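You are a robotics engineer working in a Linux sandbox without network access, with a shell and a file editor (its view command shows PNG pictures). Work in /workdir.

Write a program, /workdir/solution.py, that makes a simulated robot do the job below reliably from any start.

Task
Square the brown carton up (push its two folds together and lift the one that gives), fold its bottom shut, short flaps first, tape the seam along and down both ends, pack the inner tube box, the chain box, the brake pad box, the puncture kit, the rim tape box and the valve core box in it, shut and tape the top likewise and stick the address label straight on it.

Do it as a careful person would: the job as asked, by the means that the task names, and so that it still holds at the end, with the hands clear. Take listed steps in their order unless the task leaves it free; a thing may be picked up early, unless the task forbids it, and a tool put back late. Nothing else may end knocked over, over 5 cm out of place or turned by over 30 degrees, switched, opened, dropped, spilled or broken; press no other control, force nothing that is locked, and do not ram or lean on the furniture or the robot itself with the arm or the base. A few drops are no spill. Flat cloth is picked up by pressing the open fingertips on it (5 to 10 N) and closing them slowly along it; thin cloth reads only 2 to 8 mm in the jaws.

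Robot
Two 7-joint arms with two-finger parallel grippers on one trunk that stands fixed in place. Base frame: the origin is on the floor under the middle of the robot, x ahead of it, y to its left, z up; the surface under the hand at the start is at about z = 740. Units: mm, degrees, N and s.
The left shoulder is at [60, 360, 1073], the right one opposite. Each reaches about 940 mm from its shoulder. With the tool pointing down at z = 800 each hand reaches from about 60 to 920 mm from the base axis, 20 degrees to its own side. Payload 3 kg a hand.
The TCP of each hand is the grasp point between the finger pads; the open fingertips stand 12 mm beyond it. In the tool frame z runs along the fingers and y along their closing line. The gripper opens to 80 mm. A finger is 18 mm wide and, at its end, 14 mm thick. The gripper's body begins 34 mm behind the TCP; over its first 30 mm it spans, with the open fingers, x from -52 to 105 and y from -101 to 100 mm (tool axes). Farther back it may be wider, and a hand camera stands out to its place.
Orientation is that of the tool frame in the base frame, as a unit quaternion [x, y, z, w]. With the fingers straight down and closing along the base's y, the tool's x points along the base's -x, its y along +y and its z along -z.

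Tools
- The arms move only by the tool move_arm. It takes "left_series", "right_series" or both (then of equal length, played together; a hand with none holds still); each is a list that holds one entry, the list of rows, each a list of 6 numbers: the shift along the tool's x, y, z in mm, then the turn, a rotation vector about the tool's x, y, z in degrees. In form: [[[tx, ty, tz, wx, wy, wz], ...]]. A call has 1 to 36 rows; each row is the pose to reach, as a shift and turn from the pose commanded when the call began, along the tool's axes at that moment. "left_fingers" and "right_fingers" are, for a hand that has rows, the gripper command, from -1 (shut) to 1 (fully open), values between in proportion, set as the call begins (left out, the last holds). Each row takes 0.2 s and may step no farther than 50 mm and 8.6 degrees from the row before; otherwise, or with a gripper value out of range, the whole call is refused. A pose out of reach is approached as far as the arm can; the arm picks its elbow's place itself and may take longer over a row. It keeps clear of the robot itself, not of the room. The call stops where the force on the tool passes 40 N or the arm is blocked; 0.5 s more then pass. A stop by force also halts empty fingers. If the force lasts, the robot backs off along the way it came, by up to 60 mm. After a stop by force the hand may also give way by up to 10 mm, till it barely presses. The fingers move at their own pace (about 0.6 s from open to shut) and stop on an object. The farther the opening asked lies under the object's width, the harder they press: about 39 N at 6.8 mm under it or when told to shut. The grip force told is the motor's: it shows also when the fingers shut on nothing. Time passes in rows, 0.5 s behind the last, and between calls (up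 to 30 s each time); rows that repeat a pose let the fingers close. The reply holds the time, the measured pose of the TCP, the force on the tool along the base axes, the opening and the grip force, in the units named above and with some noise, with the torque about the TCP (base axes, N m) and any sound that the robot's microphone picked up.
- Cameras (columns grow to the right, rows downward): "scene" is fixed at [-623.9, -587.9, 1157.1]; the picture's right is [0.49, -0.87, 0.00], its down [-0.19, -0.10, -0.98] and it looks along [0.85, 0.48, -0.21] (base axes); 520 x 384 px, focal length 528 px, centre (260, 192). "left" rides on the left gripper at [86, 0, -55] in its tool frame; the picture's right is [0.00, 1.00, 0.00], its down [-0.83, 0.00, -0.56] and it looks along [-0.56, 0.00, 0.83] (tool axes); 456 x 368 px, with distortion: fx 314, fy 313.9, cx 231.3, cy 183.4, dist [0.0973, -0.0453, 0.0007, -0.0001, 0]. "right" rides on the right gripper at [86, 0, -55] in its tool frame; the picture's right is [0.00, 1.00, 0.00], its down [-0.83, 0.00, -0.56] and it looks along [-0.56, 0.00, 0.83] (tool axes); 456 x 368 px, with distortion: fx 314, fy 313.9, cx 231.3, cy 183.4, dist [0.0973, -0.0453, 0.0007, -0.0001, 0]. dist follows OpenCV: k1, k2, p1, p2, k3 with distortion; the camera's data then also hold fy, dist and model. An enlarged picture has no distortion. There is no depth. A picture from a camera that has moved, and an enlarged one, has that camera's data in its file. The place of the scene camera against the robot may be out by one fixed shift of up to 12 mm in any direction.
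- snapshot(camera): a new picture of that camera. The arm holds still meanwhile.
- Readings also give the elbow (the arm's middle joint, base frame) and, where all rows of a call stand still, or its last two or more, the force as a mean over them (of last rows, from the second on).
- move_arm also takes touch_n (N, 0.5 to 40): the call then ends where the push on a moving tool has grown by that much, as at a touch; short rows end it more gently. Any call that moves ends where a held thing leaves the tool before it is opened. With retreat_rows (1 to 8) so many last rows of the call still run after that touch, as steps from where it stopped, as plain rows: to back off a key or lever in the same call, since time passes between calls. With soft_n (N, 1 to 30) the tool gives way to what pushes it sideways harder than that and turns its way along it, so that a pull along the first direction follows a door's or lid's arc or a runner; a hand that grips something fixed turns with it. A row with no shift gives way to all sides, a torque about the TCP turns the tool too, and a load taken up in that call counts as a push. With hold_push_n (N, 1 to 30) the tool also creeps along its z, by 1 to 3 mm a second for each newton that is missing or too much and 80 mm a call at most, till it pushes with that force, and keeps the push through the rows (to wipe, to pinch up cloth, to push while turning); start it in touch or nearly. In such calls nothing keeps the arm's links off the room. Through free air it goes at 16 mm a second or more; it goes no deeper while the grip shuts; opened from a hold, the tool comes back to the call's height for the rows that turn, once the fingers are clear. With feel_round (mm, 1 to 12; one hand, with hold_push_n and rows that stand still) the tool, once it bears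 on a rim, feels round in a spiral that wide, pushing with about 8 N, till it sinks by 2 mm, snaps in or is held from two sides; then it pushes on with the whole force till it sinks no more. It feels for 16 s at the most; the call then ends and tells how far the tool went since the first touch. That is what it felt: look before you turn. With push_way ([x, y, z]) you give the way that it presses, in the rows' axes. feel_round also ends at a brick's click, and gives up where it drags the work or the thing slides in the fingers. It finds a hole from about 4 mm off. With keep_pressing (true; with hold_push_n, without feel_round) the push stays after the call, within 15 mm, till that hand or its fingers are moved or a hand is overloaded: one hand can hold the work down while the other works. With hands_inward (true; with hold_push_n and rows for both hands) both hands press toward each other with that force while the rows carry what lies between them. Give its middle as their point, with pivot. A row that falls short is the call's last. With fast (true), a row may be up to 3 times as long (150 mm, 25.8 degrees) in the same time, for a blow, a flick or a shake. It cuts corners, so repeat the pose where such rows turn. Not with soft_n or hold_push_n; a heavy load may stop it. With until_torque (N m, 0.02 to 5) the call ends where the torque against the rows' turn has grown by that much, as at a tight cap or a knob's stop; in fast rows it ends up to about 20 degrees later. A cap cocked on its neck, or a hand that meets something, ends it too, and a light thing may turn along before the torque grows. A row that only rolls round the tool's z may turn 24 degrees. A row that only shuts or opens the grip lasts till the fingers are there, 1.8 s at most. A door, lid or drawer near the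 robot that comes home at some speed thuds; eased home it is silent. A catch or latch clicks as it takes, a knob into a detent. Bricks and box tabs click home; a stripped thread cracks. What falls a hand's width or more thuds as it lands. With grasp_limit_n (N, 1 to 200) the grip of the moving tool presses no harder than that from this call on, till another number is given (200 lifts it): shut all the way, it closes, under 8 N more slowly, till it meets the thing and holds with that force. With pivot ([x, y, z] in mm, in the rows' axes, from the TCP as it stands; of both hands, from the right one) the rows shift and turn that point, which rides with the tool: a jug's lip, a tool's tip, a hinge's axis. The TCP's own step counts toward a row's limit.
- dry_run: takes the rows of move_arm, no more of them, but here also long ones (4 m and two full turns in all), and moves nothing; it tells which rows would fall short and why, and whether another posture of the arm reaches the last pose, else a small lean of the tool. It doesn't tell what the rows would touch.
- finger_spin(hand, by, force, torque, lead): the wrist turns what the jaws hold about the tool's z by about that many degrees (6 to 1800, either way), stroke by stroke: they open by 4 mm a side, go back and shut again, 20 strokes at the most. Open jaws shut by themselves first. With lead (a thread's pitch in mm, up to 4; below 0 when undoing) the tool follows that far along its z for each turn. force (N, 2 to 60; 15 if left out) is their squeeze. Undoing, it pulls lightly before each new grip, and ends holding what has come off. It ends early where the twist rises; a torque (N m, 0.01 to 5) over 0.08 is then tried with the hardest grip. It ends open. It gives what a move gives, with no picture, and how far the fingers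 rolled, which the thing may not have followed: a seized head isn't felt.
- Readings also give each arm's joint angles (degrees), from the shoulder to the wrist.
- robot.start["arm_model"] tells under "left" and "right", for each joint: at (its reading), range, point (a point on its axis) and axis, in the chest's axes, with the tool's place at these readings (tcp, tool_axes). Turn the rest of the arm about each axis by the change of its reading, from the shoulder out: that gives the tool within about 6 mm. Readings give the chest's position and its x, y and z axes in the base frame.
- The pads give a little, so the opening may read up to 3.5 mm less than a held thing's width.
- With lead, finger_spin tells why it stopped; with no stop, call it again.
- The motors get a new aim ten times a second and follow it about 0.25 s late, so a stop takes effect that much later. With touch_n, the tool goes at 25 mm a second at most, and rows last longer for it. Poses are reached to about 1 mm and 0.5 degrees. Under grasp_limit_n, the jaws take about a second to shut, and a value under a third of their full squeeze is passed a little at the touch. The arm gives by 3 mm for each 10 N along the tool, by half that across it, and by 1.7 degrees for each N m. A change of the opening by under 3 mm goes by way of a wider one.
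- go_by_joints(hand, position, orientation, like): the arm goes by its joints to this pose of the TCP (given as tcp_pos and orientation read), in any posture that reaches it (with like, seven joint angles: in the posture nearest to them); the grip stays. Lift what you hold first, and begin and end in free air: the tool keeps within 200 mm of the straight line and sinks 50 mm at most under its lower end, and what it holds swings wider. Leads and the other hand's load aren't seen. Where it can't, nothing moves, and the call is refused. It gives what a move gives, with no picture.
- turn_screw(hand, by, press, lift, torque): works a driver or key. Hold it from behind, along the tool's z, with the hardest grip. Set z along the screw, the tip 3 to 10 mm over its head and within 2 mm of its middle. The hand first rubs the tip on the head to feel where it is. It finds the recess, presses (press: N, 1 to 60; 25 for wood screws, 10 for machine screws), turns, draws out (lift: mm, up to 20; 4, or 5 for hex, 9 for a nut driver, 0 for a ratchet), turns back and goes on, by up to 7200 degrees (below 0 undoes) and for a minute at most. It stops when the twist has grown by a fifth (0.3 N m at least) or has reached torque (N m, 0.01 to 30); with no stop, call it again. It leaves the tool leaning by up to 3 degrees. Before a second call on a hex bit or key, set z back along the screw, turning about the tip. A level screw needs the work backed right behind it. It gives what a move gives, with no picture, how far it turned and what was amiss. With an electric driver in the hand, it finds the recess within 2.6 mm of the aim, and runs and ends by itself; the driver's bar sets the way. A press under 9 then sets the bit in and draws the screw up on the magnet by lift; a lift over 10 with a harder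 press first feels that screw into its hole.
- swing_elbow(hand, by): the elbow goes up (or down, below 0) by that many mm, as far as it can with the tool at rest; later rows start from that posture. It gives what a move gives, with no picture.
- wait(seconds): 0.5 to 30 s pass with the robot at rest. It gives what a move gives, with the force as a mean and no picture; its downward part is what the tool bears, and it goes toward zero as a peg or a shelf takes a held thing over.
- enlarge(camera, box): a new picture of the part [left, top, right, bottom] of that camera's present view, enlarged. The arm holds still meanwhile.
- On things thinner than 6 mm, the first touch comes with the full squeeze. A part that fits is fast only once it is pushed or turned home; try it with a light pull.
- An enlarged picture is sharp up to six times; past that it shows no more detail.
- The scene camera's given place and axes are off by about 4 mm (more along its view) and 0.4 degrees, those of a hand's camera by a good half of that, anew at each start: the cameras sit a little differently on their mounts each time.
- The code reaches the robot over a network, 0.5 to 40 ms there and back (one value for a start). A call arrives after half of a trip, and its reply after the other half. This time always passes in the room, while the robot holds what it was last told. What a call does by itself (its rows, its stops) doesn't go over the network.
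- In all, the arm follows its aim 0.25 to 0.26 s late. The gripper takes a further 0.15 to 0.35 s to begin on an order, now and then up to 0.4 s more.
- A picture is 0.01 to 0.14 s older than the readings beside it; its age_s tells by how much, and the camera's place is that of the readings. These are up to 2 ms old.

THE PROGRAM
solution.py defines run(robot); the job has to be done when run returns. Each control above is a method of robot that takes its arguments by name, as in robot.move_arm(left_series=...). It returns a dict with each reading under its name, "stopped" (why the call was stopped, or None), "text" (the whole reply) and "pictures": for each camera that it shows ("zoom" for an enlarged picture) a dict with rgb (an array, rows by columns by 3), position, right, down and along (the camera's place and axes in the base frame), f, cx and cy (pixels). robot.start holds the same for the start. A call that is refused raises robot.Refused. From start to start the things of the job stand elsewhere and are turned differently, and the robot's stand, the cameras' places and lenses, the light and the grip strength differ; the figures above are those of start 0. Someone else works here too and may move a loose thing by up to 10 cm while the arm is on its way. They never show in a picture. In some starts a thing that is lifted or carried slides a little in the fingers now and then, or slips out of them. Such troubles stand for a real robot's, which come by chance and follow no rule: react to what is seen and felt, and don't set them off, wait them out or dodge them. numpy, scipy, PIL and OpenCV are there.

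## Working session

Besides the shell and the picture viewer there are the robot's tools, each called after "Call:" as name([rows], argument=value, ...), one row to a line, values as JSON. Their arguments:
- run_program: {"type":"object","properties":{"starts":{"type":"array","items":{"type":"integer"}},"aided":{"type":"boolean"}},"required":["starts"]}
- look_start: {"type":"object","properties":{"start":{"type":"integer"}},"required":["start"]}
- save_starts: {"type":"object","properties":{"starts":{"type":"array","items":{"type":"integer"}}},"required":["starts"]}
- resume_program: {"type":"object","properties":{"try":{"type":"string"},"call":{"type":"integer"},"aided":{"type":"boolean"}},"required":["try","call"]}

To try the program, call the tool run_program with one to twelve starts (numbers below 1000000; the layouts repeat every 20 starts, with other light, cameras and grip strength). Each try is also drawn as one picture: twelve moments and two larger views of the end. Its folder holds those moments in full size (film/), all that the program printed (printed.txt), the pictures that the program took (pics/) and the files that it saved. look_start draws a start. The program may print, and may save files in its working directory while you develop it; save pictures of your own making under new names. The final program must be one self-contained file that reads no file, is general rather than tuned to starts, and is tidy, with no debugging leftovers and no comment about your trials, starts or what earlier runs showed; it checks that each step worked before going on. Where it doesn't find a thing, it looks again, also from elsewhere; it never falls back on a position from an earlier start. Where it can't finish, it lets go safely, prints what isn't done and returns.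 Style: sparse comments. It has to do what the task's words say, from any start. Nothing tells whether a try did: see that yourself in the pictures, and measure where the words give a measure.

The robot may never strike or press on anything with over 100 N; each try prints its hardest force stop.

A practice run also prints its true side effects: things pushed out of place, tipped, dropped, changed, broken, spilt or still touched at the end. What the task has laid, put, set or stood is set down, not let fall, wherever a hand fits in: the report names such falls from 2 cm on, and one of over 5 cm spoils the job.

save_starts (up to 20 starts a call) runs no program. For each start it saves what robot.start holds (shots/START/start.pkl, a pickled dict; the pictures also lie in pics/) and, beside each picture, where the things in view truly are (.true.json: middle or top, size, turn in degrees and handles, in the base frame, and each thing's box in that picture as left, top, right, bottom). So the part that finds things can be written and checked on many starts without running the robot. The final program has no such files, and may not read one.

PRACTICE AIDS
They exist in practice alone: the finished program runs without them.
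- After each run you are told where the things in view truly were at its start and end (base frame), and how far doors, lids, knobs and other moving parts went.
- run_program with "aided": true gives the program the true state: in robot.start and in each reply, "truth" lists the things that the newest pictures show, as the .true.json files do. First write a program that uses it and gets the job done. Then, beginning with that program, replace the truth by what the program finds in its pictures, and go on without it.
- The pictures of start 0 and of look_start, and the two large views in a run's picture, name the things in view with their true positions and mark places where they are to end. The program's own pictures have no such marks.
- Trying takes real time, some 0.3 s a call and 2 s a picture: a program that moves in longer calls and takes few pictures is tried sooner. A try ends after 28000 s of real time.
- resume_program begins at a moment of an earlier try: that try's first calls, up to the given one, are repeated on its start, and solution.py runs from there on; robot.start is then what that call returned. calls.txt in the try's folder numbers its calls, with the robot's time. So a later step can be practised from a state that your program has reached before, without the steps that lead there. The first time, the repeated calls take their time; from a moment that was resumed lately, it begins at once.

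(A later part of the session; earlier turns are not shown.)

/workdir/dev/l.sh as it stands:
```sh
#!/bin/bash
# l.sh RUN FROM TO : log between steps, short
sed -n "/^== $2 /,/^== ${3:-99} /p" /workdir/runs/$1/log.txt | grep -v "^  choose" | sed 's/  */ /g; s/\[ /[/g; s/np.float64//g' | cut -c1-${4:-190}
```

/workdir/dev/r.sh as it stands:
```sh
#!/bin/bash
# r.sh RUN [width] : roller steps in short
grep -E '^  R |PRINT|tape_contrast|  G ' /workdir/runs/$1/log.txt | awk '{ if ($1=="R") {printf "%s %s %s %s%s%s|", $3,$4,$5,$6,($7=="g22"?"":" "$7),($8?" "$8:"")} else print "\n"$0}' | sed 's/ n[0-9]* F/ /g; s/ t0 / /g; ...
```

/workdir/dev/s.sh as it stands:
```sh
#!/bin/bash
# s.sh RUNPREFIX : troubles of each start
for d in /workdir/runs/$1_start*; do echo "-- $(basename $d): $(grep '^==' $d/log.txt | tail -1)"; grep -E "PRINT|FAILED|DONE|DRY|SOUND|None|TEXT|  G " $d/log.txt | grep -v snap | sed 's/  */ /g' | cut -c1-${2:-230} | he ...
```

```bash
cd /workdir; dev/l.sh 064_start3 1 | head -90; ls runs/064_start3 runs/064_start3/film
```

```text
== 1 square the carton (call 10, 10s)
 11 move 18s l [484 287 1036] F[-0.6 -0.6 -0.6] g80 [-5, -19, 14, 144, 8, 54, -87] r [484 -39 1036] F[0.1 -1.8 -0.1] g80 [33, -1, 4, 125, 2, 55, -54] 
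 13 find_flat [476.3 194.8 3.1] err [-0.7 -3.2] 0.1 0.3s
 14 move 22s l [490 303 883] F[0.3 0.5 -1. ] g40 r [468 -43 886] F[0.6 -1.3 -0.6] g80 
 16 move 23s l [490 303 817] F[-0.9 -1.2 0.1] g40 r [467 -46 823] F[-0.5 0.3 0.5] g80 
 hover [-0. 1.5 -2.6] share 0.79
 19 move 25s l [489 322 763] F[0.5 0. -0.1] g40 r [470 -63 770] F[0.3 0. 0.5] g80 
 20 move 26s l [489 322 753] F[0.4 0.1 0.5] g40 r [469 -62 761] F[1.2 0.3 1.4] g80 
 21 move 28s l [489 313 755] F[-0.7 16.5 0. ] g40 r [471 -54 761] F[1.9 -16.5 2.6] g80 
 22 move 36s l [496 186 871] F[0. 3.1 1.4] g40 [-4, 8, 25, 146, 20, 23, -85] r [510 -66 908] F[0.6 -2.4 0. ] g80 [17, 11, 10, 134, 70, 38, -35] 
 23 move 39s l [501 132 891] F[-0.7 -0.6 -2. ] g40 [-16, 11, 36, 141, 74, 36, -133] r [507 -27 933] F[1.1 -1.2 3.6] g80 [17, 12, 12, 132, 80, 43, -40] 
 24 move 43s l [497 176 774] F[0.1 0.9 -0.5] g40 [-18, 31, 32, 137, 79, 29, -154] r [506 -17 916] F[0.5 0. 0.3] g80 [33, 12, 3, 130, 27, 31, 10] 
 25 move 45s l [497 184 765] F[-0.3 0. 0. ] g40 r [508 -48 921] F[-0.1 -1. -0.1] g80 
 26 move 46s l [500 183 866] F[1. 0.2 -0.1] g40 r [509 -106 963] F[-0.3 1.1 0.4] g80 
 27 move 50s l [482 211 1113] F[0.7 -0.1 -0.9] g80 [-21, -24, 36, 133, 18, 68, -85] r [487 -120 1116] F[0. 0.6 0. ] g80 [35, -12, -6, 126, 0, 65, -61] 
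 28 go_b 52s l [484 210 1114] F[0.1 0.2 0.2] g80 [19, -19, 0, 133, 2, 66, -72] 
 30 find_tube [489.6 48.1 3.6 -18. ] err [12.6 -149.9] 0.6 C[477.0, 198.0, 742.0] y-87.0 t0 bbf=0.2 btf=0 bw=108.3 lbf=0 ltf=0 lw=71.7 rbf=0 rw=71.7 0.2s
== 2 stand it bottom up (call 30, 52s)
 plan [502. 144. 72.] cost 1.3 2.3s
 31 move 58s l [482 163 968] F[0. 0.4 -0.6] g72 [43, -10, -23, 152, 96, 32, -164] r [500 -130 967] F[0. 0.1 0.2] g72 [46, -4, -25, 146, 91, 38, -162] 
 33 move 59s l [481 162 851] F[0.4 -0.7 0.1] g72 [41, 11, -23, 148, 116, 44, -186] r [500 -129 852] F[-0.2 2.6 1.9] g72 [46, 16, -26, 143, 109, 47, -181] stopped in row 4 (right hand): the f
PRINT stand it bottom up: stopped in row 4 (right hand): the force on the tool passed its limit at 40 N (the readings are from after the stop); the commanded pose is now the measured one
 34 move 61s r [496 -145 972] F[0.2 0.1 -0.6] g72 
 35 move 63s l [473 176 970] F[-1.1 0. 0.2] g72 
 36 move 66s l [490 213 1114] F[-1.4 0.3 -0.2] g80 [15, -18, 3, 132, 3, 66, -74] r [488 -117 1113] F[-0.6 0.2 0.3] g80 [30, -12, -1, 126, 1, 65, -62] 
 38 find_tube [489.4 49.5 3.8 -18.1] err [12.4 -148.5] 0.8 C[477.0, 198.0, 742.0] y-87.0 t0 bbf=0.2 btf=0 bw=108.3 ltf=0 lw=71.7 rbf=0 rtf=-0 rw=71.7 0.2s
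 plan [502. 144. 72.] cost 1.3 1.9s
 39 move 71s l [483 164 969] F[-0.3 0.1 -0.8] g72 [37, -10, -18, 152, 97, 32, -164] r [502 -127 969] F[1.1 0.4 -0.2] g72 [39, -4, -18, 146, 91, 38, -162] 
 41 move 73s l [483 164 850] F[0.3 0.6 -0.4] g72 [36, 12, -18, 148, 116, 44, -186] r [499 -126 851] F[1.4 0.1 0.8] g72 [40, 15, -20, 142, 109, 45, -181] stopped in row 4 (right hand): the fo
PRINT stand it bottom up: stopped in row 4 (right hand): the force on the tool passed its limit at 40 N (the readings are from after the stop); the commanded pose is now the measured one
 42 move 75s r [494 -141 970] F[0. -0.8 0. ] g72 
 43 move 77s l [475 176 969] F[-0.5 0.4 0.1] g72 
 44 move 80s l [490 217 1116] F[0.5 -0.4 -0.1] g80 [11, -18, 6, 132, 4, 66, -75] r [491 -116 1115] F[0.5 0.5 0.5] g80 [26, -12, 3, 125, 2, 65, -62] 
 46 find_tube [489.5 47.6 3.5 -17.4] err [12.5 -150.4] 0.5 C[477.0, 198.0, 742.0] y-87.0 t0 bbf=0.2 btf=0 bw=108.3 ltf=0 lw=71.7 rbf=0 rtf=-0 rw=71.7 0.2s
 plan [502. 144. 72.] cost 1.3 1.9s
 47 move 85s l [482 162 969] F[-0.9 0. -1.1] g72 [33, -10, -14, 152, 97, 33, -164] r [498 -129 969] F[0.2 -0.2 -0.7] g72 [35, -4, -14, 147, 91, 38, -162] 
 49 move 87s l [482 162 850] F[-0.9 0. -0.1] g72 [32, 11, -14, 148, 115, 43, -187] r [498 -128 850] F[-1.4 1. -0.6] g72 [34, 15, -13, 142, 109, 43, -182] stopped in row 4 (right hand): the f
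PRINT stand it bottom up: stopped in row 4 (right hand): the force on the tool passed its limit at 40 N (the readings are from after the stop); the commanded pose is now the measured one
 50 move 88s r [494 -149 971] F[-0.3 0.2 0.3] g72 
 51 move 90s l [475 176 969] F[0.2 0.6 1. ] g72 
 52 move 93s l [489 213 1115] F[0.1 -0.6 0.6] g80 [8, -19, 9, 132, 5, 66, -75] r [489 -117 1114] F[0.6 0.4 0.3] g80 [20, -12, 9, 125, 4, 65, -63] 
 54 find_tube [489.4 47.5 3.1 -16.9] err [12.4 -150.5] 0.1 C[477.0, 198.0, 742.0] y-87.0 t0 bbf=0.2 btf=0 bw=108.3 ltf=0 lw=71.7 rbf=0 rtf=-0 rw=71.7 0.2s
 plan [502. 144. 72.] cost 1.3 1.8s
 55 move 99s l [483 164 969] F[0.4 -0.6 0. ] g72 [29, -9, -10, 152, 96, 35, -164] r [497 -128 968] F[-1. 0.3 -0.7] g72 [28, -4, -7, 147, 92, 38, -163] 
 57 move 100s l [484 165 850] F[0.6 -0.9 -0.8] g72 [28, 11, -11, 148, 114, 43, -186] r [498 -128 852] F[0.3 0.2 0.2] g72 [27, 14, -7, 142, 108, 42, -183] stopped in row 4 (right hand): the f
PRINT stand it bottom up: stopped in row 4 (right hand): the force on the tool passed its limit at 40 N (the readings are from after the stop); the commanded pose is now the measured one
 58 move 102s r [494 -144 971] F[-0.2 -0.4 -0.1] g72 
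 59 move 104s l [478 180 971] F[0.4 -1. -0.8] g72 
 60 move 107s l [487 212 1112] F[0.2 0.2 0.3] g80 [6, -19, 12, 133, 6, 65, -76] r [489 -117 1112] F[0.4 -0.6 0.2] g80 [14, -12, 14, 126, 5, 65, -64] 
 62 find_tube [489.4 49.2 3.8 -18. ] err [12.4 -148.8] 0.8 C[477.0, 198.0, 742.0] y-87.0 t0 bbf=0.2 btf=0 bw=108.3 ltf=0 lw=71.7 rbf=0 rtf=-0 rw=71.7 0.2s
 plan [502. 144. 72.] cost 1.3 1.7s
 63 move 112s l [482 162 968] F[0.2 -0.5 -0.8] g72 [27, -10, -8, 152, 97, 34, -164] r [500 -130 969] F[0.2 0.4 0.1] g72 [23, -4, -2, 146, 91, 38, -162] 
 65 move 114s l [481 163 851] F[-0.1 -0.4 -0.9] g72 [25, 11, -8, 148, 115, 42, -187] r [501 -129 852] F[0.7 -0.5 -0.6] g72 [22, 14, -2, 142, 108, 41, -183] stopped in row 4 (right hand): the
PRINT stand it bottom up: stopped in row 4 (right hand): the force on the tool passed its limit at 40 N (the readings are from after the stop); the commanded pose is now the measured one
 66 move 115s r [498 -145 971] F[0.6 0.2 -0.7] g72 
 67 move 117s l [473 178 971] F[0.2 1.4 -0.1] g72 
 68 move 120s l [489 214 1115] F[-0.2 0.1 0.7] g80 [3, -19, 14, 132, 7, 66, -76] r [487 -117 1113] F[-0.3 0.1 0. ] g80 [10, -12, 18, 126, 6, 65, -65] 
 70 find_tube [489.4 49. 4. -18. ] err [12.4 -149. ] 1.0 C[477.0, 198.0, 742.0] y-87.0 t0 bbf=0.2 btf=0 bw=108.3 ltf=0 lw=71.7 rbf=0 rtf=-0 rw=71.7 0.2s
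FAILED Failed('stopped in row 4 (right hand): the force on the tool passed its limit at 40 N (the readings are from after the stop); the commanded pose is now the measured one') [('attempt',
 left [489.1 214.1 1114.9] aim [489.4 214.3 1114.2] [3. -19. 14. 132. 7. 66. -76.]
 right [487.3 -117.3 1113. ] aim [489.4 -115.8 1114.2] [10. -12. 18. 126. 6. 65. -65.]
end C[477.0, 198.0, 742.0] y-87.0 t0 bbf=0.2 btf=0 bw=108.3 lbf=0 ltf=0 lw=71.7 rbf=0 rtf=-0 rw=71.7
runs/064_start3:
calls.txt
ck00.pkl
ck01.pkl
ck02.pkl
end_left.png
end_right.png
end_scene.png
film
film.png
log.txt
pics
printed.txt
solution.py
v010_flat.pkl
v010_flat.png
v013_flat.pkl
v013_flat.png
v018_hover.pkl
v018_hover.png
v030_tube.pkl
v030_tube.png
v038_tube.pkl
v038_tube.png
v046_tube.pkl
v046_tube.png
v054_tube.pkl
v054_tube.png
v062_tube.pkl
v062_tube.png
v070_tube.pkl
v070_tube.png

runs/064_start3/film:
00_0s.png
01_18s.png
02_25s.png
03_43s.png
04_58s.png
05_63s.png
06_77s.png
07_85s.png
08_99s.png
09_112s.png
10_120s.png
11_121s.png
```

```bash
cd /workdir; dev/s.sh 064 300; dev/r.sh 064_start10; cat dev/b.py; cat dev/*wrap* 2>/dev/null | head -150; ls dev
```

```text
-- 064_start10: == 6 tape the bottom (call 75, 127s)
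 G droop 22.0 109 grip 24.5 [47.2 -2.4 -3.8]
PRINT tape the bottom: the tape does not run along the seam and down both ends
 189 TEXT right hand out of reach, approached as far as the arm can: row 13 (row 13: the arm is stretched; short by 7.0 mm and 2.0 degrees)
PRINT tape the bottom: the right hand fell short of a pose
 190 TEXT right hand out of reach, approached as far as the arm can: row 2 (row 2: the arm is stretched; short by 17.0 mm and 0.0 degrees)
 221 TEXT right hand out of reach, approached as far as the arm can: row 13 (row 13: the arm is stretched; short by 17.0 mm and 4.0 degrees)
PRINT tape the bottom: the right hand fell short of a pose
 222 TEXT right hand out of reach, approached as far as the arm can: row 2 (row 2: the arm is stretched; short by 9.0 mm and 0.0 degrees)
 253 TEXT right hand out of reach, approached as far as the arm can: row 13 (row 13: the arm is stretched; short by 8.0 mm and 2.0 degrees)
PRINT tape the bottom: the right hand fell short of a pose
 254 TEXT right hand out of reach, approached as far as the arm can: row 2 (row 2: the arm is stretched; short by 17.0 mm and 0.0 degrees)
 285 TEXT right hand out of reach, approached as far as the arm can: row 13 (row 13: the arm is stretched; short by 12.0 mm and 3.0 degrees)
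PRINT tape the bottom: the right hand fell short of a pose
 286 TEXT right hand out of reach, approached as far as the arm can: row 2 (row 2: the arm is stretched; short by 12.0 mm and 0.0 degrees)
FAILED Short('the right hand fell short of a pose') [('attempt', 1617), ('attempt', 1611), ('tape', 1459), ('lay_tape', 1417), ('move', 334)]
-- 064_start11: == 21 press the label down (call 450, 730s)
 G droop 10.8 98 grip 26.9 [49.1 0.3 -6.1]
 205 find_box puncture kit None 0.1s
PRINT pack the brake pad box: stopped in row 1 (left hand): the force on the tool passed its limit at 40 N (the readings are from after the stop); the commanded pose is now the measured one
 290 find_box chain box None 0.1s
 G droop 13.9 102 grip 27.1 [50.5 0.3 -8.6]
DONE 466 757.9
-- 064_start3: == 2 stand it bottom up (call 30, 52s)
PRINT stand it bottom up: stopped in row 4 (right hand): the force on the tool passed its limit at 40 N (the readings are from after the stop); the commanded pose is now the measured one
PRINT stand it bottom up: stopped in row 4 (right hand): the force on the tool passed its limit at 40 N (the readings are from after the stop); the commanded pose is now the measured one
PRINT stand it bottom up: stopped in row 4 (right hand): the force on the tool passed its limit at 40 N (the readings are from after the stop); the commanded pose is now the measured one
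PRINT stand it bottom up: stopped in row 4 (right hand): the force on the tool passed its limit at 40 N (the readings are from after the stop); the commanded pose is now the measured one
PRINT stand it bottom up: stopped in row 4 (right hand): the force on the tool passed its limit at 40 N (the readings are from after the stop); the commanded pose is now the measured one
FAILED Failed('stopped in row 4 (right hand): the force on the tool passed its limit at 40 N (the readings are from after the stop); the commanded pose is now the measured one') [('attempt', 1617), ('attempt', 1611), ('stand_up', 1318), ('clamp', 1158), ('travel', 413), ('move', 337), ('check', 341)
-- 064_start7: == 21 press the label down (call 426, 709s)
 G droop 5.6 95 grip 26.1 [49.7 -3. -7.9]
 G droop 4.6 93 grip 25.8 [49.9 -2.9 -7.9]
DONE 441 732.8
  G droop 22.0 109 grip 24.5 [47.2 -2.4 -3.8]
150,30 -0.0,0.3|142,-43 0.2,-0.0|131,-43 -0.1,-0.4|128,-43 0.1,0.1|125,-43 0.0,-0.3|122,-43 1.9,0.3|119,-43 3.6,0.7|117,-43 3.9,-0.1 ~|116,-43 4.3,1.1|115,-34 3.6,0.1|114,-25 4.1,-0.2 ~|114,-16 3.9,-1.2|113,-7 4.1,-0.6|112,-3 4.1,-0.3|112,1 4.5,-0.3 g23|111,5 4.2,-0.3 g23|111,9 4.0,2.0 g23|108,12 4.1,3.3 g23|106,15 4.2,1.5|104,19 1.7,6.2|101,22 0.2,0.9|92,20 0.1,-0.0|83,17 0.9,7.3|74,17 1.1,7.6|40,17 1.3,10.8|0,18 t10 1.0,9.6 SNAP|-35,18 t25 0.4,6.8|-65,18 t42 -0.4,3.9|-90,15 -0.9,7.0|-95,16 0.7,3.5|-100,14 -0.1,5.7|-105,14 0.7,5.9|-110,15 -0.5,5.8|-115,14 -1.0,7.4|-120,15 -1.3,6.8|-125,14 0.1,-0.0|-128,9 -1.6,1.0|-138,4 0.0,0.2|-138,-16 -0.7,0.6|-129,-16 -2.9,0.7|-127,-16 -1.5,-0.2|-124,-16 -1.9,-0.5|-121,-16 -4.7,1.5|-121,-24 -4.2,0.9|-120,-32 -4.3,1.7|-119,-40 -3.4,0.2|-118,-48 -4.5,1.1 g23|-118,-56 -5.3,1.5 g23|-118,-56 t48 -2.6,-0.3 g23|-116,-56 t44 -2.7,1.4|-114,-56 t40 -3.4,2.6|-113,-56 t36 -5.5,6.6|-113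,-56 t32 -3.3,4.7|-111,-56 t28 -3.4,5.4|-110,-56 t24 -3.9,8.2|-108,-56 t20 -4.0,11.6|-133,-56 t20 0.0,-0.1|-165,83 t20 0.0,0.1|
  166 tape_contrast -0.04
PRINT tape the bottom: the tape does not run along the seam and down both ends
PRINT tape the bottom: the right hand fell short of a pose
PRINT tape the bottom: the right hand fell short of a pose
PRINT tape the bottom: the right hand fell short of a pose
PRINT tape the bottom: the right hand fell short of a pose
"""b.py [final] [last=N] [v=N] [from=TRY:STEP] [x=file]"""
import sys,glob,base64,pickle
o=dict((a.split('=')+[''])[:2] for a in sys.argv[1:])
src=''.join(open(f).read() for f in sorted(glob.glob('/workdir/src/[a-z]_*.py')))
if 'final' not in o:
    res=''
    if 'from' in o:
        t,i=o['from'].split(':'); d=glob.glob('/workdir/runs/%s*'%t); assert len(d)==1,d
        raw=open('%s/ck%02d.pkl'%(d[0],int(i)),'rb').read(); res=base64.b64encode(raw).decode(); print('try',d[0].split('/')[-1],'call',pickle.loads(raw)['n'])
    src+='\nRESUME=%r\nLAST=%s\nVERBOSE=%s\n'%(res,o.get('last',99),o.get('v',1))+open('/workdir/dev/wrap.py').read()
    if 'x' in o: src+=open(o['x']).read()
open('/workdir/solution.py','w').write(src); compile(src,'s','exec')

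# ================= dev wrapper
import sys, pickle, base64, time, builtins, traceback
np.set_printoptions(precision=1, suppress=True, linewidth=200)
_log = open('log.txt', 'w')
def print(*a): builtins.print(*a); log('PRINT', *a)
def log(*a): builtins.print(*a, file=_log, flush=True)
class Proxy:
    def __init__(s, r, n=0, start=None):
        s.r, s.n, s.Refused, s.truth, s.t = r, n, r.Refused, {}, 0
        s.start = {**(start or {}), **r.start}
    def __getattr__(s, name):
        def call(**k):
            rep = getattr(s.r, name)(**k); s.n += 1; s.t = rep.get('time_s', s.t)
            if name in ('snapshot', 'enlarge'):
                for t in rep.get('truth') or []: s.truth[t['name']] = t; t['n'] = s.n
            elif name != 'dry_run' and (VERBOSE or rep.get('stopped')):
                log('    %d %s %.0fs' % (s.n, name[:4], s.t), *['%s %s F%s g%.0f%s %s' % (h[0], np.round(rep[h + '_tcp_pos']).astype(int), vec(*rep[h + '_ft_force']), rep[h + '_finger_gap'], ' T%s' % np.round(100 * vec(*rep[h + '_torque']) @ Rotation.from_quat(rep[h + '_orientation']).as_matrix()).astype(int) if h == 'right' and 18 < rep[h + '_finger_gap'] < 25 else '', np.round(rep[h + '_joint angles']).astype(int).tolist() if VERBOSE > 1 or rep.get('stopped') or name != 'move_arm' or len(k.get(h + '_series', [[]])[0]) > 9 else '') for h in HANDS if VERBOSE > 1 or rep.get('stopped') or h + '_series' in k or k.get('hand') == h], str(rep.get('stopped') or '')[:150])
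            if name == 'dry_run' and 'every row' not in rep['text']: log('    %d DRY' % s.n, rep['text'][:260])
            if name == 'move_arm' and not rep.get('stopped'):
                t = [l for l in rep['text'].split('\n') if 'short' in l or 'reach' in l]
                if t: log('    %d TEXT' % s.n, ' '.join(t)[:300])
            snd = [l for l in rep.get('text', '').split('\n') if 'sound' in l.lower() or 'heard' in l.lower()]
            if snd and set(snd[0][7:].split(', ')) != {'rip'}: log('    %d SOUND' % s.n, snd)
            return rep
        return call
def true_carton(px):
    T = px.truth; o = []
    if 'brown carton' in T:
        t = T['brown carton']; o.append('C%s y%s t%s' % (t['centre'], t['yaw'], t['tilt']))
    for n, t in sorted(T.items()):
        if 'now' in t and t['n'] >= px.n - 1: o.append('%s=%g' % (''.join(w[0] for w in n.split()[2:]), t['now']))
    return ' '.join(o)
def shot(px, tag, views, parts):
    ims = []
    for v in views:
        im = v.rgb.copy()
        if parts is not None:
            for p in outline_points(v, parts)[3]: cv2.circle(im, (int(round(p[0])), int(round(p[1]))), 1, (255, 0, 255), -1)
        ims.append(im)
    cv2.imwrite('v%03d_%s.png' % (px.n, tag), np.hstack(ims)[:, :, ::-1])
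    pickle.dump([(v.picture, v.tool, v.gap_, v.hidden) for v in views], open('v%03d_%s.pkl' % (px.n, tag), 'wb'))
_vi = View.__init__
def _vi2(s, picture, tool, gap, hidden=()):
    _vi(s, picture, tool, gap, hidden); s.picture, s.tool, s.gap_, s.hidden = picture, tool, gap, hidden
View.__init__ = _vi2
def terr(px, name, xy, yaw, per=180):
    t = px.truth.get(name)
    return '' if not t else 'err %s %.1f' % (np.array(xy) - t['centre'][:2], wrap(yaw - t['yaw'], per))
def hook(px):
    g = globals()
    def wrapf(name, model, extra):
        f = g[name]
        def w(views, *a, **k):
            t0 = time.process_time(); p = f(views, *a, **k)
            log('  %d %s' % (px.n, name), a[0] if a and isinstance(a[0], str) else '', None if p is None else vec(*p), '' if p is None and name != 'find_carton' else extra(p, *a), '%.1fs' % (time.process_time() - t0))
            if len(views) < 4 or p is None or name == 'find_flat': shot(px, name[5:], views, None if p is None else model(p, *a))
            return p
        g[name] = w
    def flat_err(p, *a):
        t = px.truth.get('brown carton'); return terr(px, 'brown carton', p[:2], p[2] - 90, 360)
    def carton_err(p, *a):
        t = px.truth.get('brown carton')
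        if not t or p is None: return true_carton(px)
        d = (vec(*t['centre'][:2], 0) - vec(*p[:2], 0)) @ rot(Z, p[2])
        return 'err [%.1f %.1f] %.1f | ' % (d[0] - 0 * sin(p[3]), abs(d[1]) - 76.75, wrap(p[2] - t['yaw'], 180)) + true_carton(px)
    wrapf('find_flat', lambda p, *a: flat_model(p), flat_err)
    wrapf('find_tube', lambda p, *a: tube_model(p), lambda p, *a: flat_err(p) + ' ' + true_carton(px))
    wrapf('find_carton', lambda p, rim, *a: carton_model(rim)(p), carton_err)
    wrapf('find_gun', lambda p, *a: gun_model(p), lambda p, *a: terr(px, 'red tape gun', apply(spot(*p), (-140, 48, 0))[:2], p[2]))
    wrapf('find_label', lambda p, near=None, z=LABEL_Z: rigid(LABEL, z=z)(p), lambda p, *a: terr(px, 'address label', p[:2], p[2] - 90))
    wrapf('find_box', lambda p, n, *a: box_model(p[3:])(p), lambda p, n, *a: terr(px, n, p[:2], p[2], 90 if 'rim' in n else 180))
    plan = Job.plan
    def plan2(s, *a, **k):
        t0 = time.process_time(); r = plan(s, *a, **k); log('  plan', place_of(r), 'cost %.1f' % LASTC[0], '%.1fs' % (time.process_time() - t0)); return r
    Job.plan = plan2
    ft = g['fit']
    def fit2(sights, guess, spread, *a):
        r = ft(sights, guess, spread, *a)
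        if sys._getframe(1).f_code.co_name == 'square': log('  hover', r[0] - guess, 'share %.2f' % r[1]); shot(px, 'hover', [s[0] for s in sights], flat_model(r[0]))
        return r
    g['fit'] = fit2
    tc = g['tape_contrast']
    def tc2(vs, c, rim):
        r = tc(vs, c, rim); log('  %d tape_contrast %.2f' % (px.n, r)); shot(px, 'ends', vs, None); pickle.dump((c, rim), open('v%03d_endspose.pkl' % px.n, 'wb')); return r
    g['tape_contrast'] = tc2
    rg = Roller.go
    def rg2(s, *a, **k):
        rg(s, *a, **k); log('  R %d' % px.n, '%.0f,%.0f t%d n%.0f F%.1f,%.1f g%.0f' % (*s.at, s.tilt, s.normal, *s.push, s.bot.gap('right')), 'SNAP' * s.bot.heard('snap') + '~' * s.bot.heard('rip'))
    Roller.go = rg2
    dr = Job.droop
    def dr2(s):
        r = dr(s); t = px.truth.get('red tape gun'); log('  G droop %.1f' % r, t and t['tilt'], 'grip', s.bot.reply['right_grasp_force'], s.handle); return r
    Job.droop = dr2
    ch = g['choose']
    def ch2(*a):
        r = ch(*a); LASTC[0] = r[0]
        if not isinstance(r[1], tuple) or np.ndim(r[1][0]) == 0: log('  choose', r)
        return r
    g['choose'] = ch2
LASTC = [0]
def run(robot):
    ck = pickle.loads(base64.b64decode(RESUME)) if RESUME else None
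    px = Proxy(robot, ck['n'] if ck else 0, ck and ck['start']); hook(px)
    job = Job(px); first = 0
    if ck:
        job.__dict__.update(ck['job']); job.bot.__dict__.update(ck['bot']); first = ck['i']
    try:
        if 'experiment' in globals(): return experiment(job, px)
        for i, (name, step) in enumerate(job.steps()):
            if i < first: continue
            if i > LAST: break
            pickle.dump({'n': px.n, 'i': i, 'start': {k: px.start[k] for k in ('arm_model', 'chest position')},
                         'job': {k: v for k, v in job.__dict__.items() if k != 'bot'},
                         'bot': {k: getattr(job.bot, k) for k in ('aim', 'above')}}, open('ck%02d.pkl' % i, 'wb'))
            log('== %d %s (call %d, %.0fs)' % (i, name, px.n, px.t))
            if hasattr(job, 'attempt'): job.attempt(name, step)
            else: step()
        log('DONE', px.n, px.t)
    except Exception as e:
        log('FAILED', repr(e), [(f.name, f.lineno) for f in traceback.extract_tb(e.__traceback__)][1:])
        for h in HANDS: log('   ', h, job.bot.pose(h)[0], 'aim', job.bot.aim[h][0], np.round(job.bot.reply[h + '_joint angles']))
    for cam in ('scene', 'left', 'right'):
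        cv2.imwrite('end_%s.png' % cam, px.snapshot(camera=cam)['pictures'][cam]['rgb'][:, :, ::-1])
    log('end', true_carton(px))
b.py
base.py
e1.py
kin.py
l.sh
mk.sh
mock.py
mock_more.py
r.sh
s.sh
sq.py
t.py
vis.py
wrap.py
x1.py
x2.py
```

View /workdir/runs/064_start3/film.png

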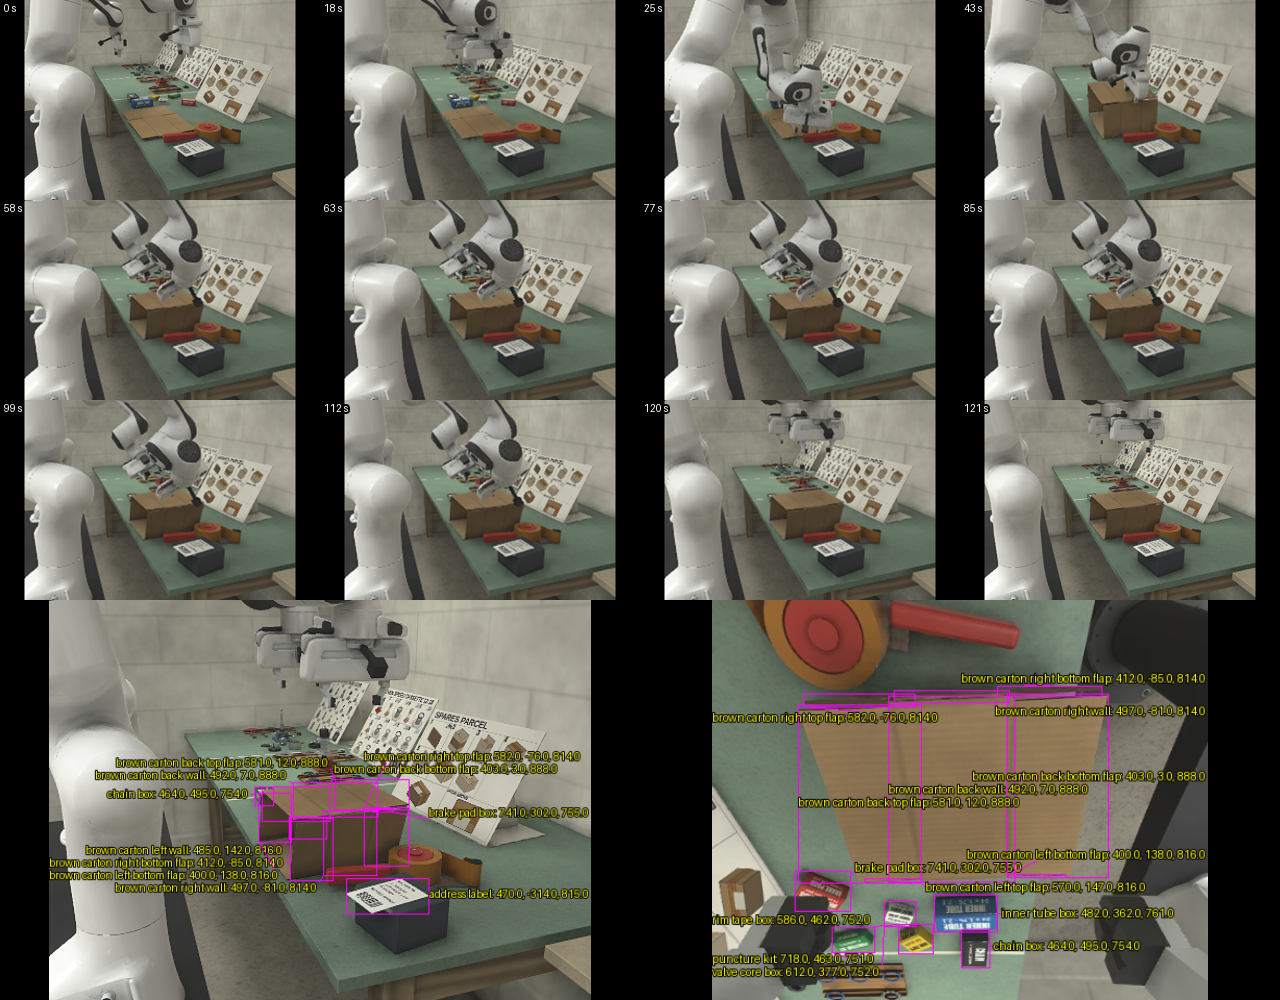

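```bash
cd /workdir; dev/l.sh 064_start10 4 | grep -v "^ R " | sed -n 1,40p; grep -h "G droop" runs/06[2-4]*/log.txt
```

```text
== 4 move it within reach of the tape gun (call 52, 92s)
 plan [504. 0. 30.] cost 1.5 2.9s
 53 move 98s l [560 139 1033] F[1.1 0.3 0.6] g80 r [589 -147 1034] F[-0.1 -0.6 -0.3] g80 
 55 move 99s l [560 140 907] F[0.7 -1.4 -0.2] g80 r [589 -147 909] F[-0.8 -0.2 0.8] g80 
 56 move 100s l [563 122 907] F[-0.6 5.5 0.7] g80 r [588 -128 909] F[0.8 -5.8 -1.2] g80 
 57 move 102s l [564 122 907] F[-0.1 11.3 0.2] g80 r [588 -127 909] F[0.1 -9.8 -0.8] g80 
 58 move 103s l [564 122 907] F[-1.5 9.7 0.7] g80 r [588 -127 909] F[1.7 -10.5 -0.4] g80 
 59 move 104s l [564 121 907] F[-1.6 12.7 1.2] g80 r [589 -127 909] F[2.4 -12.3 -1.1] g80 
 60 move 108s l [613 65 915] F[13.8 8.3 0. ] g80 [30, 28, -5, 101, 16, 60, -134] r [399 -62 913] F[-12.8 -9.7 -1.1] g79 [28, -4, 13, 156, -10, 14, 21] 
 61 move 108s l [613 65 915] F[13.3 9.2 -0.9] g80 r [399 -62 912] F[-14.3 -8.7 -0.9] g79 
 62 move 110s l [614 65 910] F[15.8 9.7 1.7] g80 r [399 -62 908] F[-13.1 -9.6 3.6] g79 
 63 move 111s l [630 73 908] F[-0.6 1.1 0. ] g80 r [380 -73 907] F[0.6 0.5 -0.9] g80 
 64 move 114s l [503 167 1144] F[0.1 0.5 -1. ] g80 [33, -14, -9, 123, -1, 70, -66] r [502 -164 1144] F[-0.3 0.7 0.7] g80 [41, -14, -16, 123, -2, 70, -64] 
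 66 find_carton [506.1 -1.6 30.9 2. 91.7 87.5 4.4 -1. ] err [1.2 1.4] -0.1 | C[467.0, 66.0, 866.0] y-149.0 t90 bbf=0 bw=91 fbf=0 lbf=87.9 lw=89 rbf=88.1 rw=89 0.7s
== 5 fold the long bottom flaps (call 66, 114s)
 67 move 117s l [449 94 1035] F[0.2 -0.3 -0.3] g60 r [564 -98 1036] F[0.4 0.3 0.8] g60 
 69 move 118s l [450 91 974] F[-0.9 -0.7 -0.5] g60 r [565 -97 972] F[-0.5 0.1 -0.2] g60 
 70 move 122s l [488 28 938] F[-3.1 4.6 7.2] g60 [51, 6, -9, 141, 53, 11, -68] r [529 -36 940] F[2. -4.5 6.8] g60 [45, 16, -18, 120, 41, 55, -120] 
 71 move 123s l [488 28 936] F[-1.5 4.7 6. ] g60 r [528 -35 936] F[2.3 -2. 5.9] g60 
 72 move 125s l [463 69 981] F[0.4 -0.2 0.4] g60 r [551 -74 982] F[0.7 -0.3 -0.1] g60 
 73 move 127s l [504 161 1143] F[0.4 0.2 -0.9] g80 r [507 -167 1145] F[-0.1 -0.4 0.6] g80 
 75 find_carton [509.7 -7.2 30.5 3.5 91.7 87.2 46.4 43.9] err [3.5 1.4] -0.5 | C[473.0, 62.0, 866.0] y-149.0 t90 bbf=43.9 bw=92.5 fbf=44 lbf=88.6 lw=87.5 rbf=88.6 rw=87.5 0.8s
== 6 tape the bottom (call 75, 127s)
 76 move 132s r [522 -241 1039] F[0. -0.8 -0.8] g50 [29, -8, -12, 132, -10, 60, 32] 
 78 move 134s r [520 -241 883] F[-0.3 -0.5 0.4] g50 
 79 find_gun [698.2 -303.6 -9.5] err [-2. -1.3] 0.5 0.2s
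 80 move 135s r [523 -241 817] F[-0.3 -0.2 0.1] g50 
 81 move 136s r [523 -238 771] F[0. 1.3 -0.2] g50 
 82 move 138s r [524 -238 773] F[-0.2 1.3 3.9] g22 T[-22 -11 0] 
 84 move 143s r [522 -241 1070] F[0.4 0.1 -3.3] g22 T[7 29 -5] [30, -10, -13, 129, -10, 65, 32] 
 85 move 145s l [460 -37 1031] F[1. 0.3 0.4] g80 [45, 5, 0, 118, 0, 57, -105] 
 86 move 146s l [460 -36 1012] F[-0.6 -0.2 0.8] g80 
 87 move 146s l [460 -35 975] F[-0.2 -0.4 0.1] g80 
 88 move 148s l [459 -36 966] F[-1.1 -1.2 2.3] g64 
 89 move 149s l [460 -36 957] F[-0.3 -0.9 5.1] g56 
 90 move 150s l [460 -36 947] F[-0.3 0.4 4.7] g42 
 91 move 152s l [460 -38 935] F[0.2 0.5 9.1] g38 
 92 move 153s l [460 -38 932] F[0.8 0.4 8.7] g38 
 93 move 159s r [710 -6 1163] F[-0.1 0.6 -4.5] g22 T[0 -9 6] [9, 53, 4, 51, 82, 108, 75] 
 G droop 22.0 109 grip 24.5 [47.2 -2.4 -3.8]
  G droop 22.0 109 grip 24.5 [47.2 -2.4 -3.8]
  G droop 10.8 98 grip 26.9 [49.1  0.3 -6.1]
  G droop 13.9 102 grip 27.1 [50.5  0.3 -8.6]
  G droop 5.6 95 grip 26.1 [49.7 -3.  -7.9]
  G droop 4.6 93 grip 25.8 [49.9 -2.9 -7.9]
```

View /workdir/runs/064_start10/film.png

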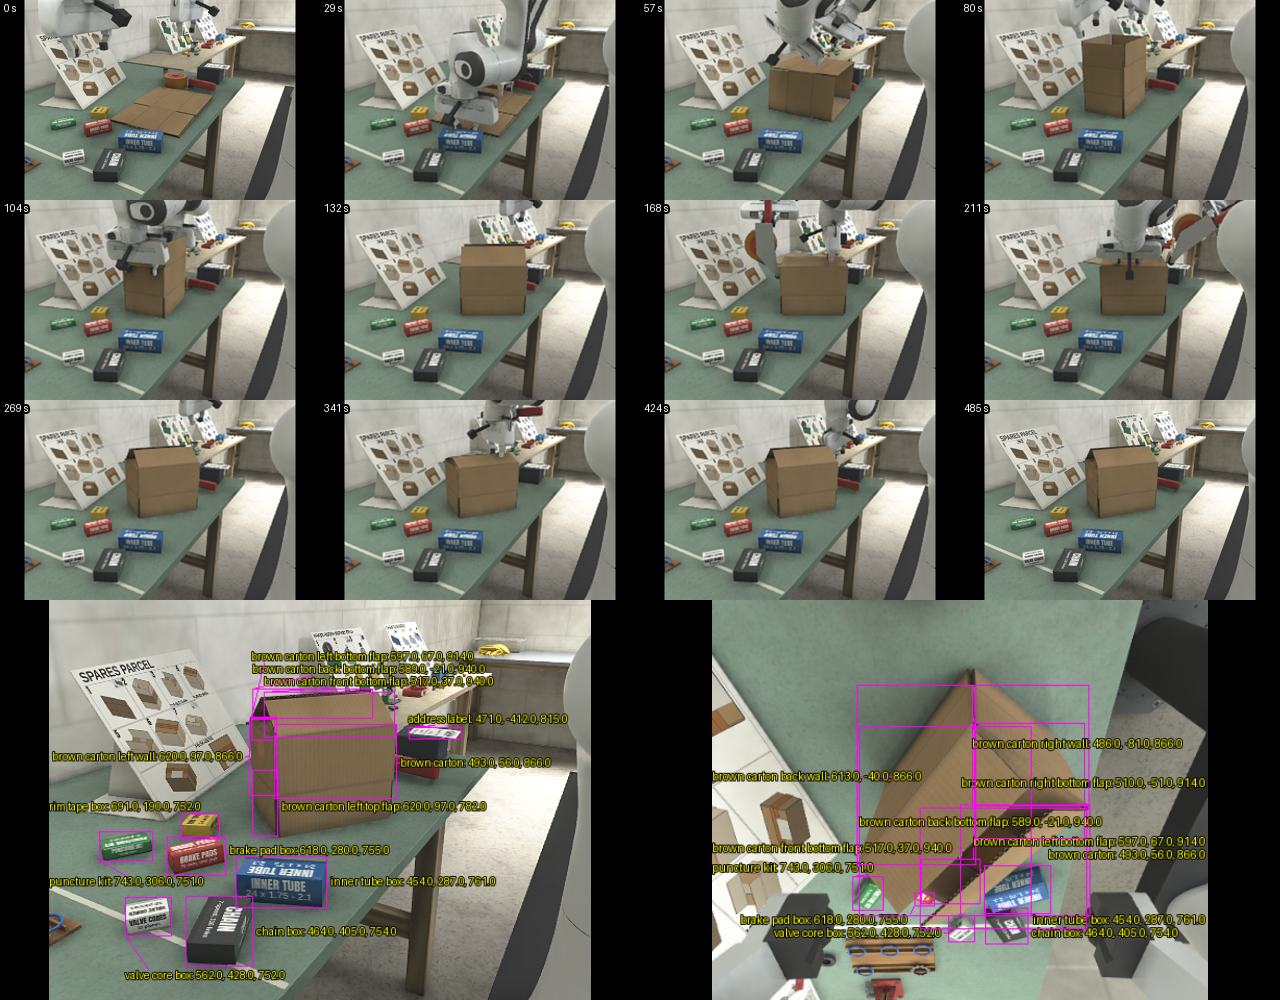

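```bash
cd /workdir; ls runs/064_start10/*.png runs/064_start10/pics | head -60; dev/l.sh 064_start10 6 | grep -v "^ R " | sed -n 18,135p | cut -c1-120 | awk 'NR%2==1' | head -60
```

```text
runs/064_start10/end_left.png
runs/064_start10/end_right.png
runs/064_start10/end_scene.png
runs/064_start10/film.png
runs/064_start10/v010_flat.png
runs/064_start10/v013_flat.png
runs/064_start10/v018_hover.png
runs/064_start10/v030_tube.png
runs/064_start10/v044_carton.png
runs/064_start10/v052_carton.png
runs/064_start10/v066_carton.png
runs/064_start10/v075_carton.png
runs/064_start10/v079_gun.png
runs/064_start10/v166_ends.png
runs/064_start10/v171_carton.png
runs/064_start10/v175_gun.png
runs/064_start10/v203_carton.png
runs/064_start10/v207_gun.png
runs/064_start10/v235_carton.png
runs/064_start10/v239_gun.png
runs/064_start10/v267_carton.png
runs/064_start10/v271_gun.png
runs/064_start10/v299_carton.png

runs/064_start10/pics:
000_left.json
000_left.png
000_right.json
000_right.png
000_scene.json
000_scene.png
002_left.json
002_left.png
003_right.json
003_right.png
005_left.json
005_left.png
006_right.json
006_right.png
009_left.json
009_left.png
011_left.json
011_left.png
014_left.json
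014_left.png
015_right.json
015_right.png
020_left.json
020_left.png
021_right.json
021_right.png
036_left.json
036_left.png
037_right.json
037_right.png
054_left.json
054_left.png
055_right.json
055_right.png
065_left.json
 G droop 22.0 109 grip 24.5 [47.2 -2.4 -3.8]
 96 move 162s r [661 82 1056] F[0.8 -0.5 -4.2] g22 T[4 5 3] 
 98 move 164s r [650 74 1056] F[-0.1 0.2 -4.1] g22 T[1 2 6] 
 100 move 166s r [645 70 1056] F[1.2 1. -3.9] g22 T[-12 -3 -24] 
 102 move 168s r [642 68 1057] F[3.3 1.6 -4.3] g22 T[-22 -1 -59] 
 104 move 170s r [640 68 1064] F[3.5 0.7 -4.1] g22 T[-22 -6 -54] 
 106 move 172s r [639 66 1082] F[3.6 2.3 -5.4] g22 T[-30 -4 -61] 
 108 move 174s r [638 65 1095] F[3.5 0.9 -4.5] g22 T[-27 -3 -62] 
 110 move 176s r [636 65 1104] F[4.4 1.3 -4.5] g23 T[-26 -1 -65] 
 112 move 178s r [634 64 1112] F[3.1 1.2 -0.9] g23 T[-19 0 -55] 
 114 move 180s r [629 61 1118] F[0.6 1.8 2. ] g22 T[0 6 -4] 
 116 move 182s r [618 55 1119] F[-0.2 -0.8 -4.2] g22 T[3 1 5] 
 118 move 184s r [604 45 1119] F[1. 1. 3.4] g22 T[2 5 14] 
 120 move 190s l [495 61 934] F[0.7 0.3 9. ] g50 
 122 move 194s r [512 -10 1121] F[1.6 0. 5.5] g22 T[-3 -4 -5] [27, 7, -8, 115, 68, 85, 46] 
 123 move 197s r [439 -52 1114] F[0.4 0.3 2.7] g22 T[-6 -7 -20] [26, -8, -8, 135, 71, 80, 27] 
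 125 move 203s r [319 -123 1060] F[0.3 -1.7 3.3] g22 T[-20 -10 -52] [24, -30, -14, 166, 77, 76, -14] 
 127 move 204s r [310 -127 1060] F[0.2 -1.1 1.1] g22 T[-16 -10 -45] 
 129 move 206s r [301 -132 1060] F[-0.3 -0.5 1.5] g22 T[-16 -9 -41] 
 131 move 208s r [292 -138 1060] F[-1. -1.1 2.5] g22 T[-19 2 -44] 
 133 move 210s r [286 -142 1053] F[-1.2 -0.6 -2.8] g22 T[16 -1 32] 
 135 move 212s r [277 -147 1028] F[-0.6 -0.3 -3.6] g22 T[9 1 29] 
 137 move 215s r [286 -141 1029] F[-1.4 -0.4 -4.2] g22 T[18 -2 47] 
 139 move 216s r [290 -139 1028] F[-4. -3.6 -3.5] g22 T[28 -5 64] 
 141 move 219s r [290 -138 1013] F[-3.8 -1.8 -2.3] g22 T[24 -1 57] 
 143 move 221s r [292 -137 998] F[-3.5 -2.7 -2.9] g23 T[28 -1 68] 
 145 move 224s r [309 -127 1006] F[-2.1 -1.5 -4.5] g23 T[26 -4 63] 
 147 move 226s r [330 -115 1020] F[-5.8 -4. -4.6] g22 T[14 -12 56] 
 149 move 229s r [352 -103 1032] F[-3.6 -5.1 -1. ] g22 T[9 -21 47] 
 151 move 232s r [376 -89 1041] F[-6.5 -5.6 2. ] g22 T[12 -23 53] 
 153 move 235s r [368 -93 1043] F[-0.2 0.2 -4.3] g22 T[1 6 18] 
 155 move 238s l [495 62 1011] F[0. 0.3 -0.7] g50 
 157 move 248s r [524 -241 799] F[-0.9 -0.1 -0.9] g22 T[19 -26 5] [-8, 23, 21, 137, -34, 29, 52] 
 160 move 251s l [507 156 1133] F[0.8 0.6 -0.7] g50 [29, -12, -5, 124, 1, 68, -66] r [521 -242 777] F[-0.7 -0.3 1.4] g22
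 162 move 254s r [521 -239 884] F[1. -1.2 0. ] g55 
 164 go_b 259s r [401 -107 1100] F[-1. 0.1 0. ] g80 [37, -24, 0, 140, 0, 62, -6] 
PRINT tape the bottom: the tape does not run along the seam and down both ends
 168 move 261s l [620 94 1119] F[-0.4 -0.7 -0.7] g80 
 171 find_carton [550.9 7.6 50.4 -0.9 89.9 89.9 53.7 54.6] err [-1.4 2.4] 0.4 | C[489.0, 57.0, 866.0] y-130.0 t90 bbf=53
 174 move 270s r [522 -238 881] F[0.3 0. 0. ] g50 
 176 move 271s r [518 -250 817] F[-0.6 0.2 0.2] g50 
 178 move 275s r [519 -247 773] F[-0.4 0.7 2. ] g23 T[-21 -1 -6] 
 181 move 281s l [515 -38 1029] F[-1.1 0. -0.6] g80 
 183 move 283s l [512 -37 961] F[0.6 0. 0.3] g80 
 185 move 285s l [513 -38 952] F[-0.2 0.2 2.7] g65 
 187 move 288s l [515 -40 934] F[-0.4 -0.2 7.2] g53 
 189 move 292s r [645 -69 1123] F[0.6 0.1 -3.7] g22 T[5 19 13] [14, 57, 0, 28, 41, 129, 54] 
PRINT tape the bottom: the right hand fell short of a pose
 190 TEXT right hand out of reach, approached as far as the arm can: row 2 (row 2: the arm is stretched; short by 17.0 m
 192 move 297s l [552 173 1137] F[0.1 0.1 0.2] g53 
 195 move 306s r [522 -249 1067] F[0.9 -0.6 -4.1] g22 T[9 35 -3] 
 197 move 309s r [518 -248 800] F[-0.1 -0.3 -0.7] g22 T[16 -27 13] 
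 199 move 313s r [521 -245 778] F[0.8 0.4 -0.6] g55 
 201 move 318s l [550 173 1144] F[0.9 0.4 -0.4] g80 [25, -7, -5, 116, 1, 70, -70] r [552 -157 1145] F[0.1 0. 0. ] g80 [2
 204 move 322s r [522 -247 1038] F[-0.6 -0.2 0. ] g50 [14, -8, 2, 133, -8, 59, 30] 
 207 find_gun [697.8 -313. -9.3] err [-2.6 -0.9] -0.3 0.2s
 209 move 327s r [526 -250 772] F[-0.2 -0.8 0.1] g50 
 212 move 333s r [525 -249 1071] F[-0.2 -0.5 -4. ] g22 T[10 26 -2] [15, -9, 2, 128, -12, 66, 32] 
 214 move 336s l [514 -40 1012] F[0.4 0.3 -0.6] g80 
```

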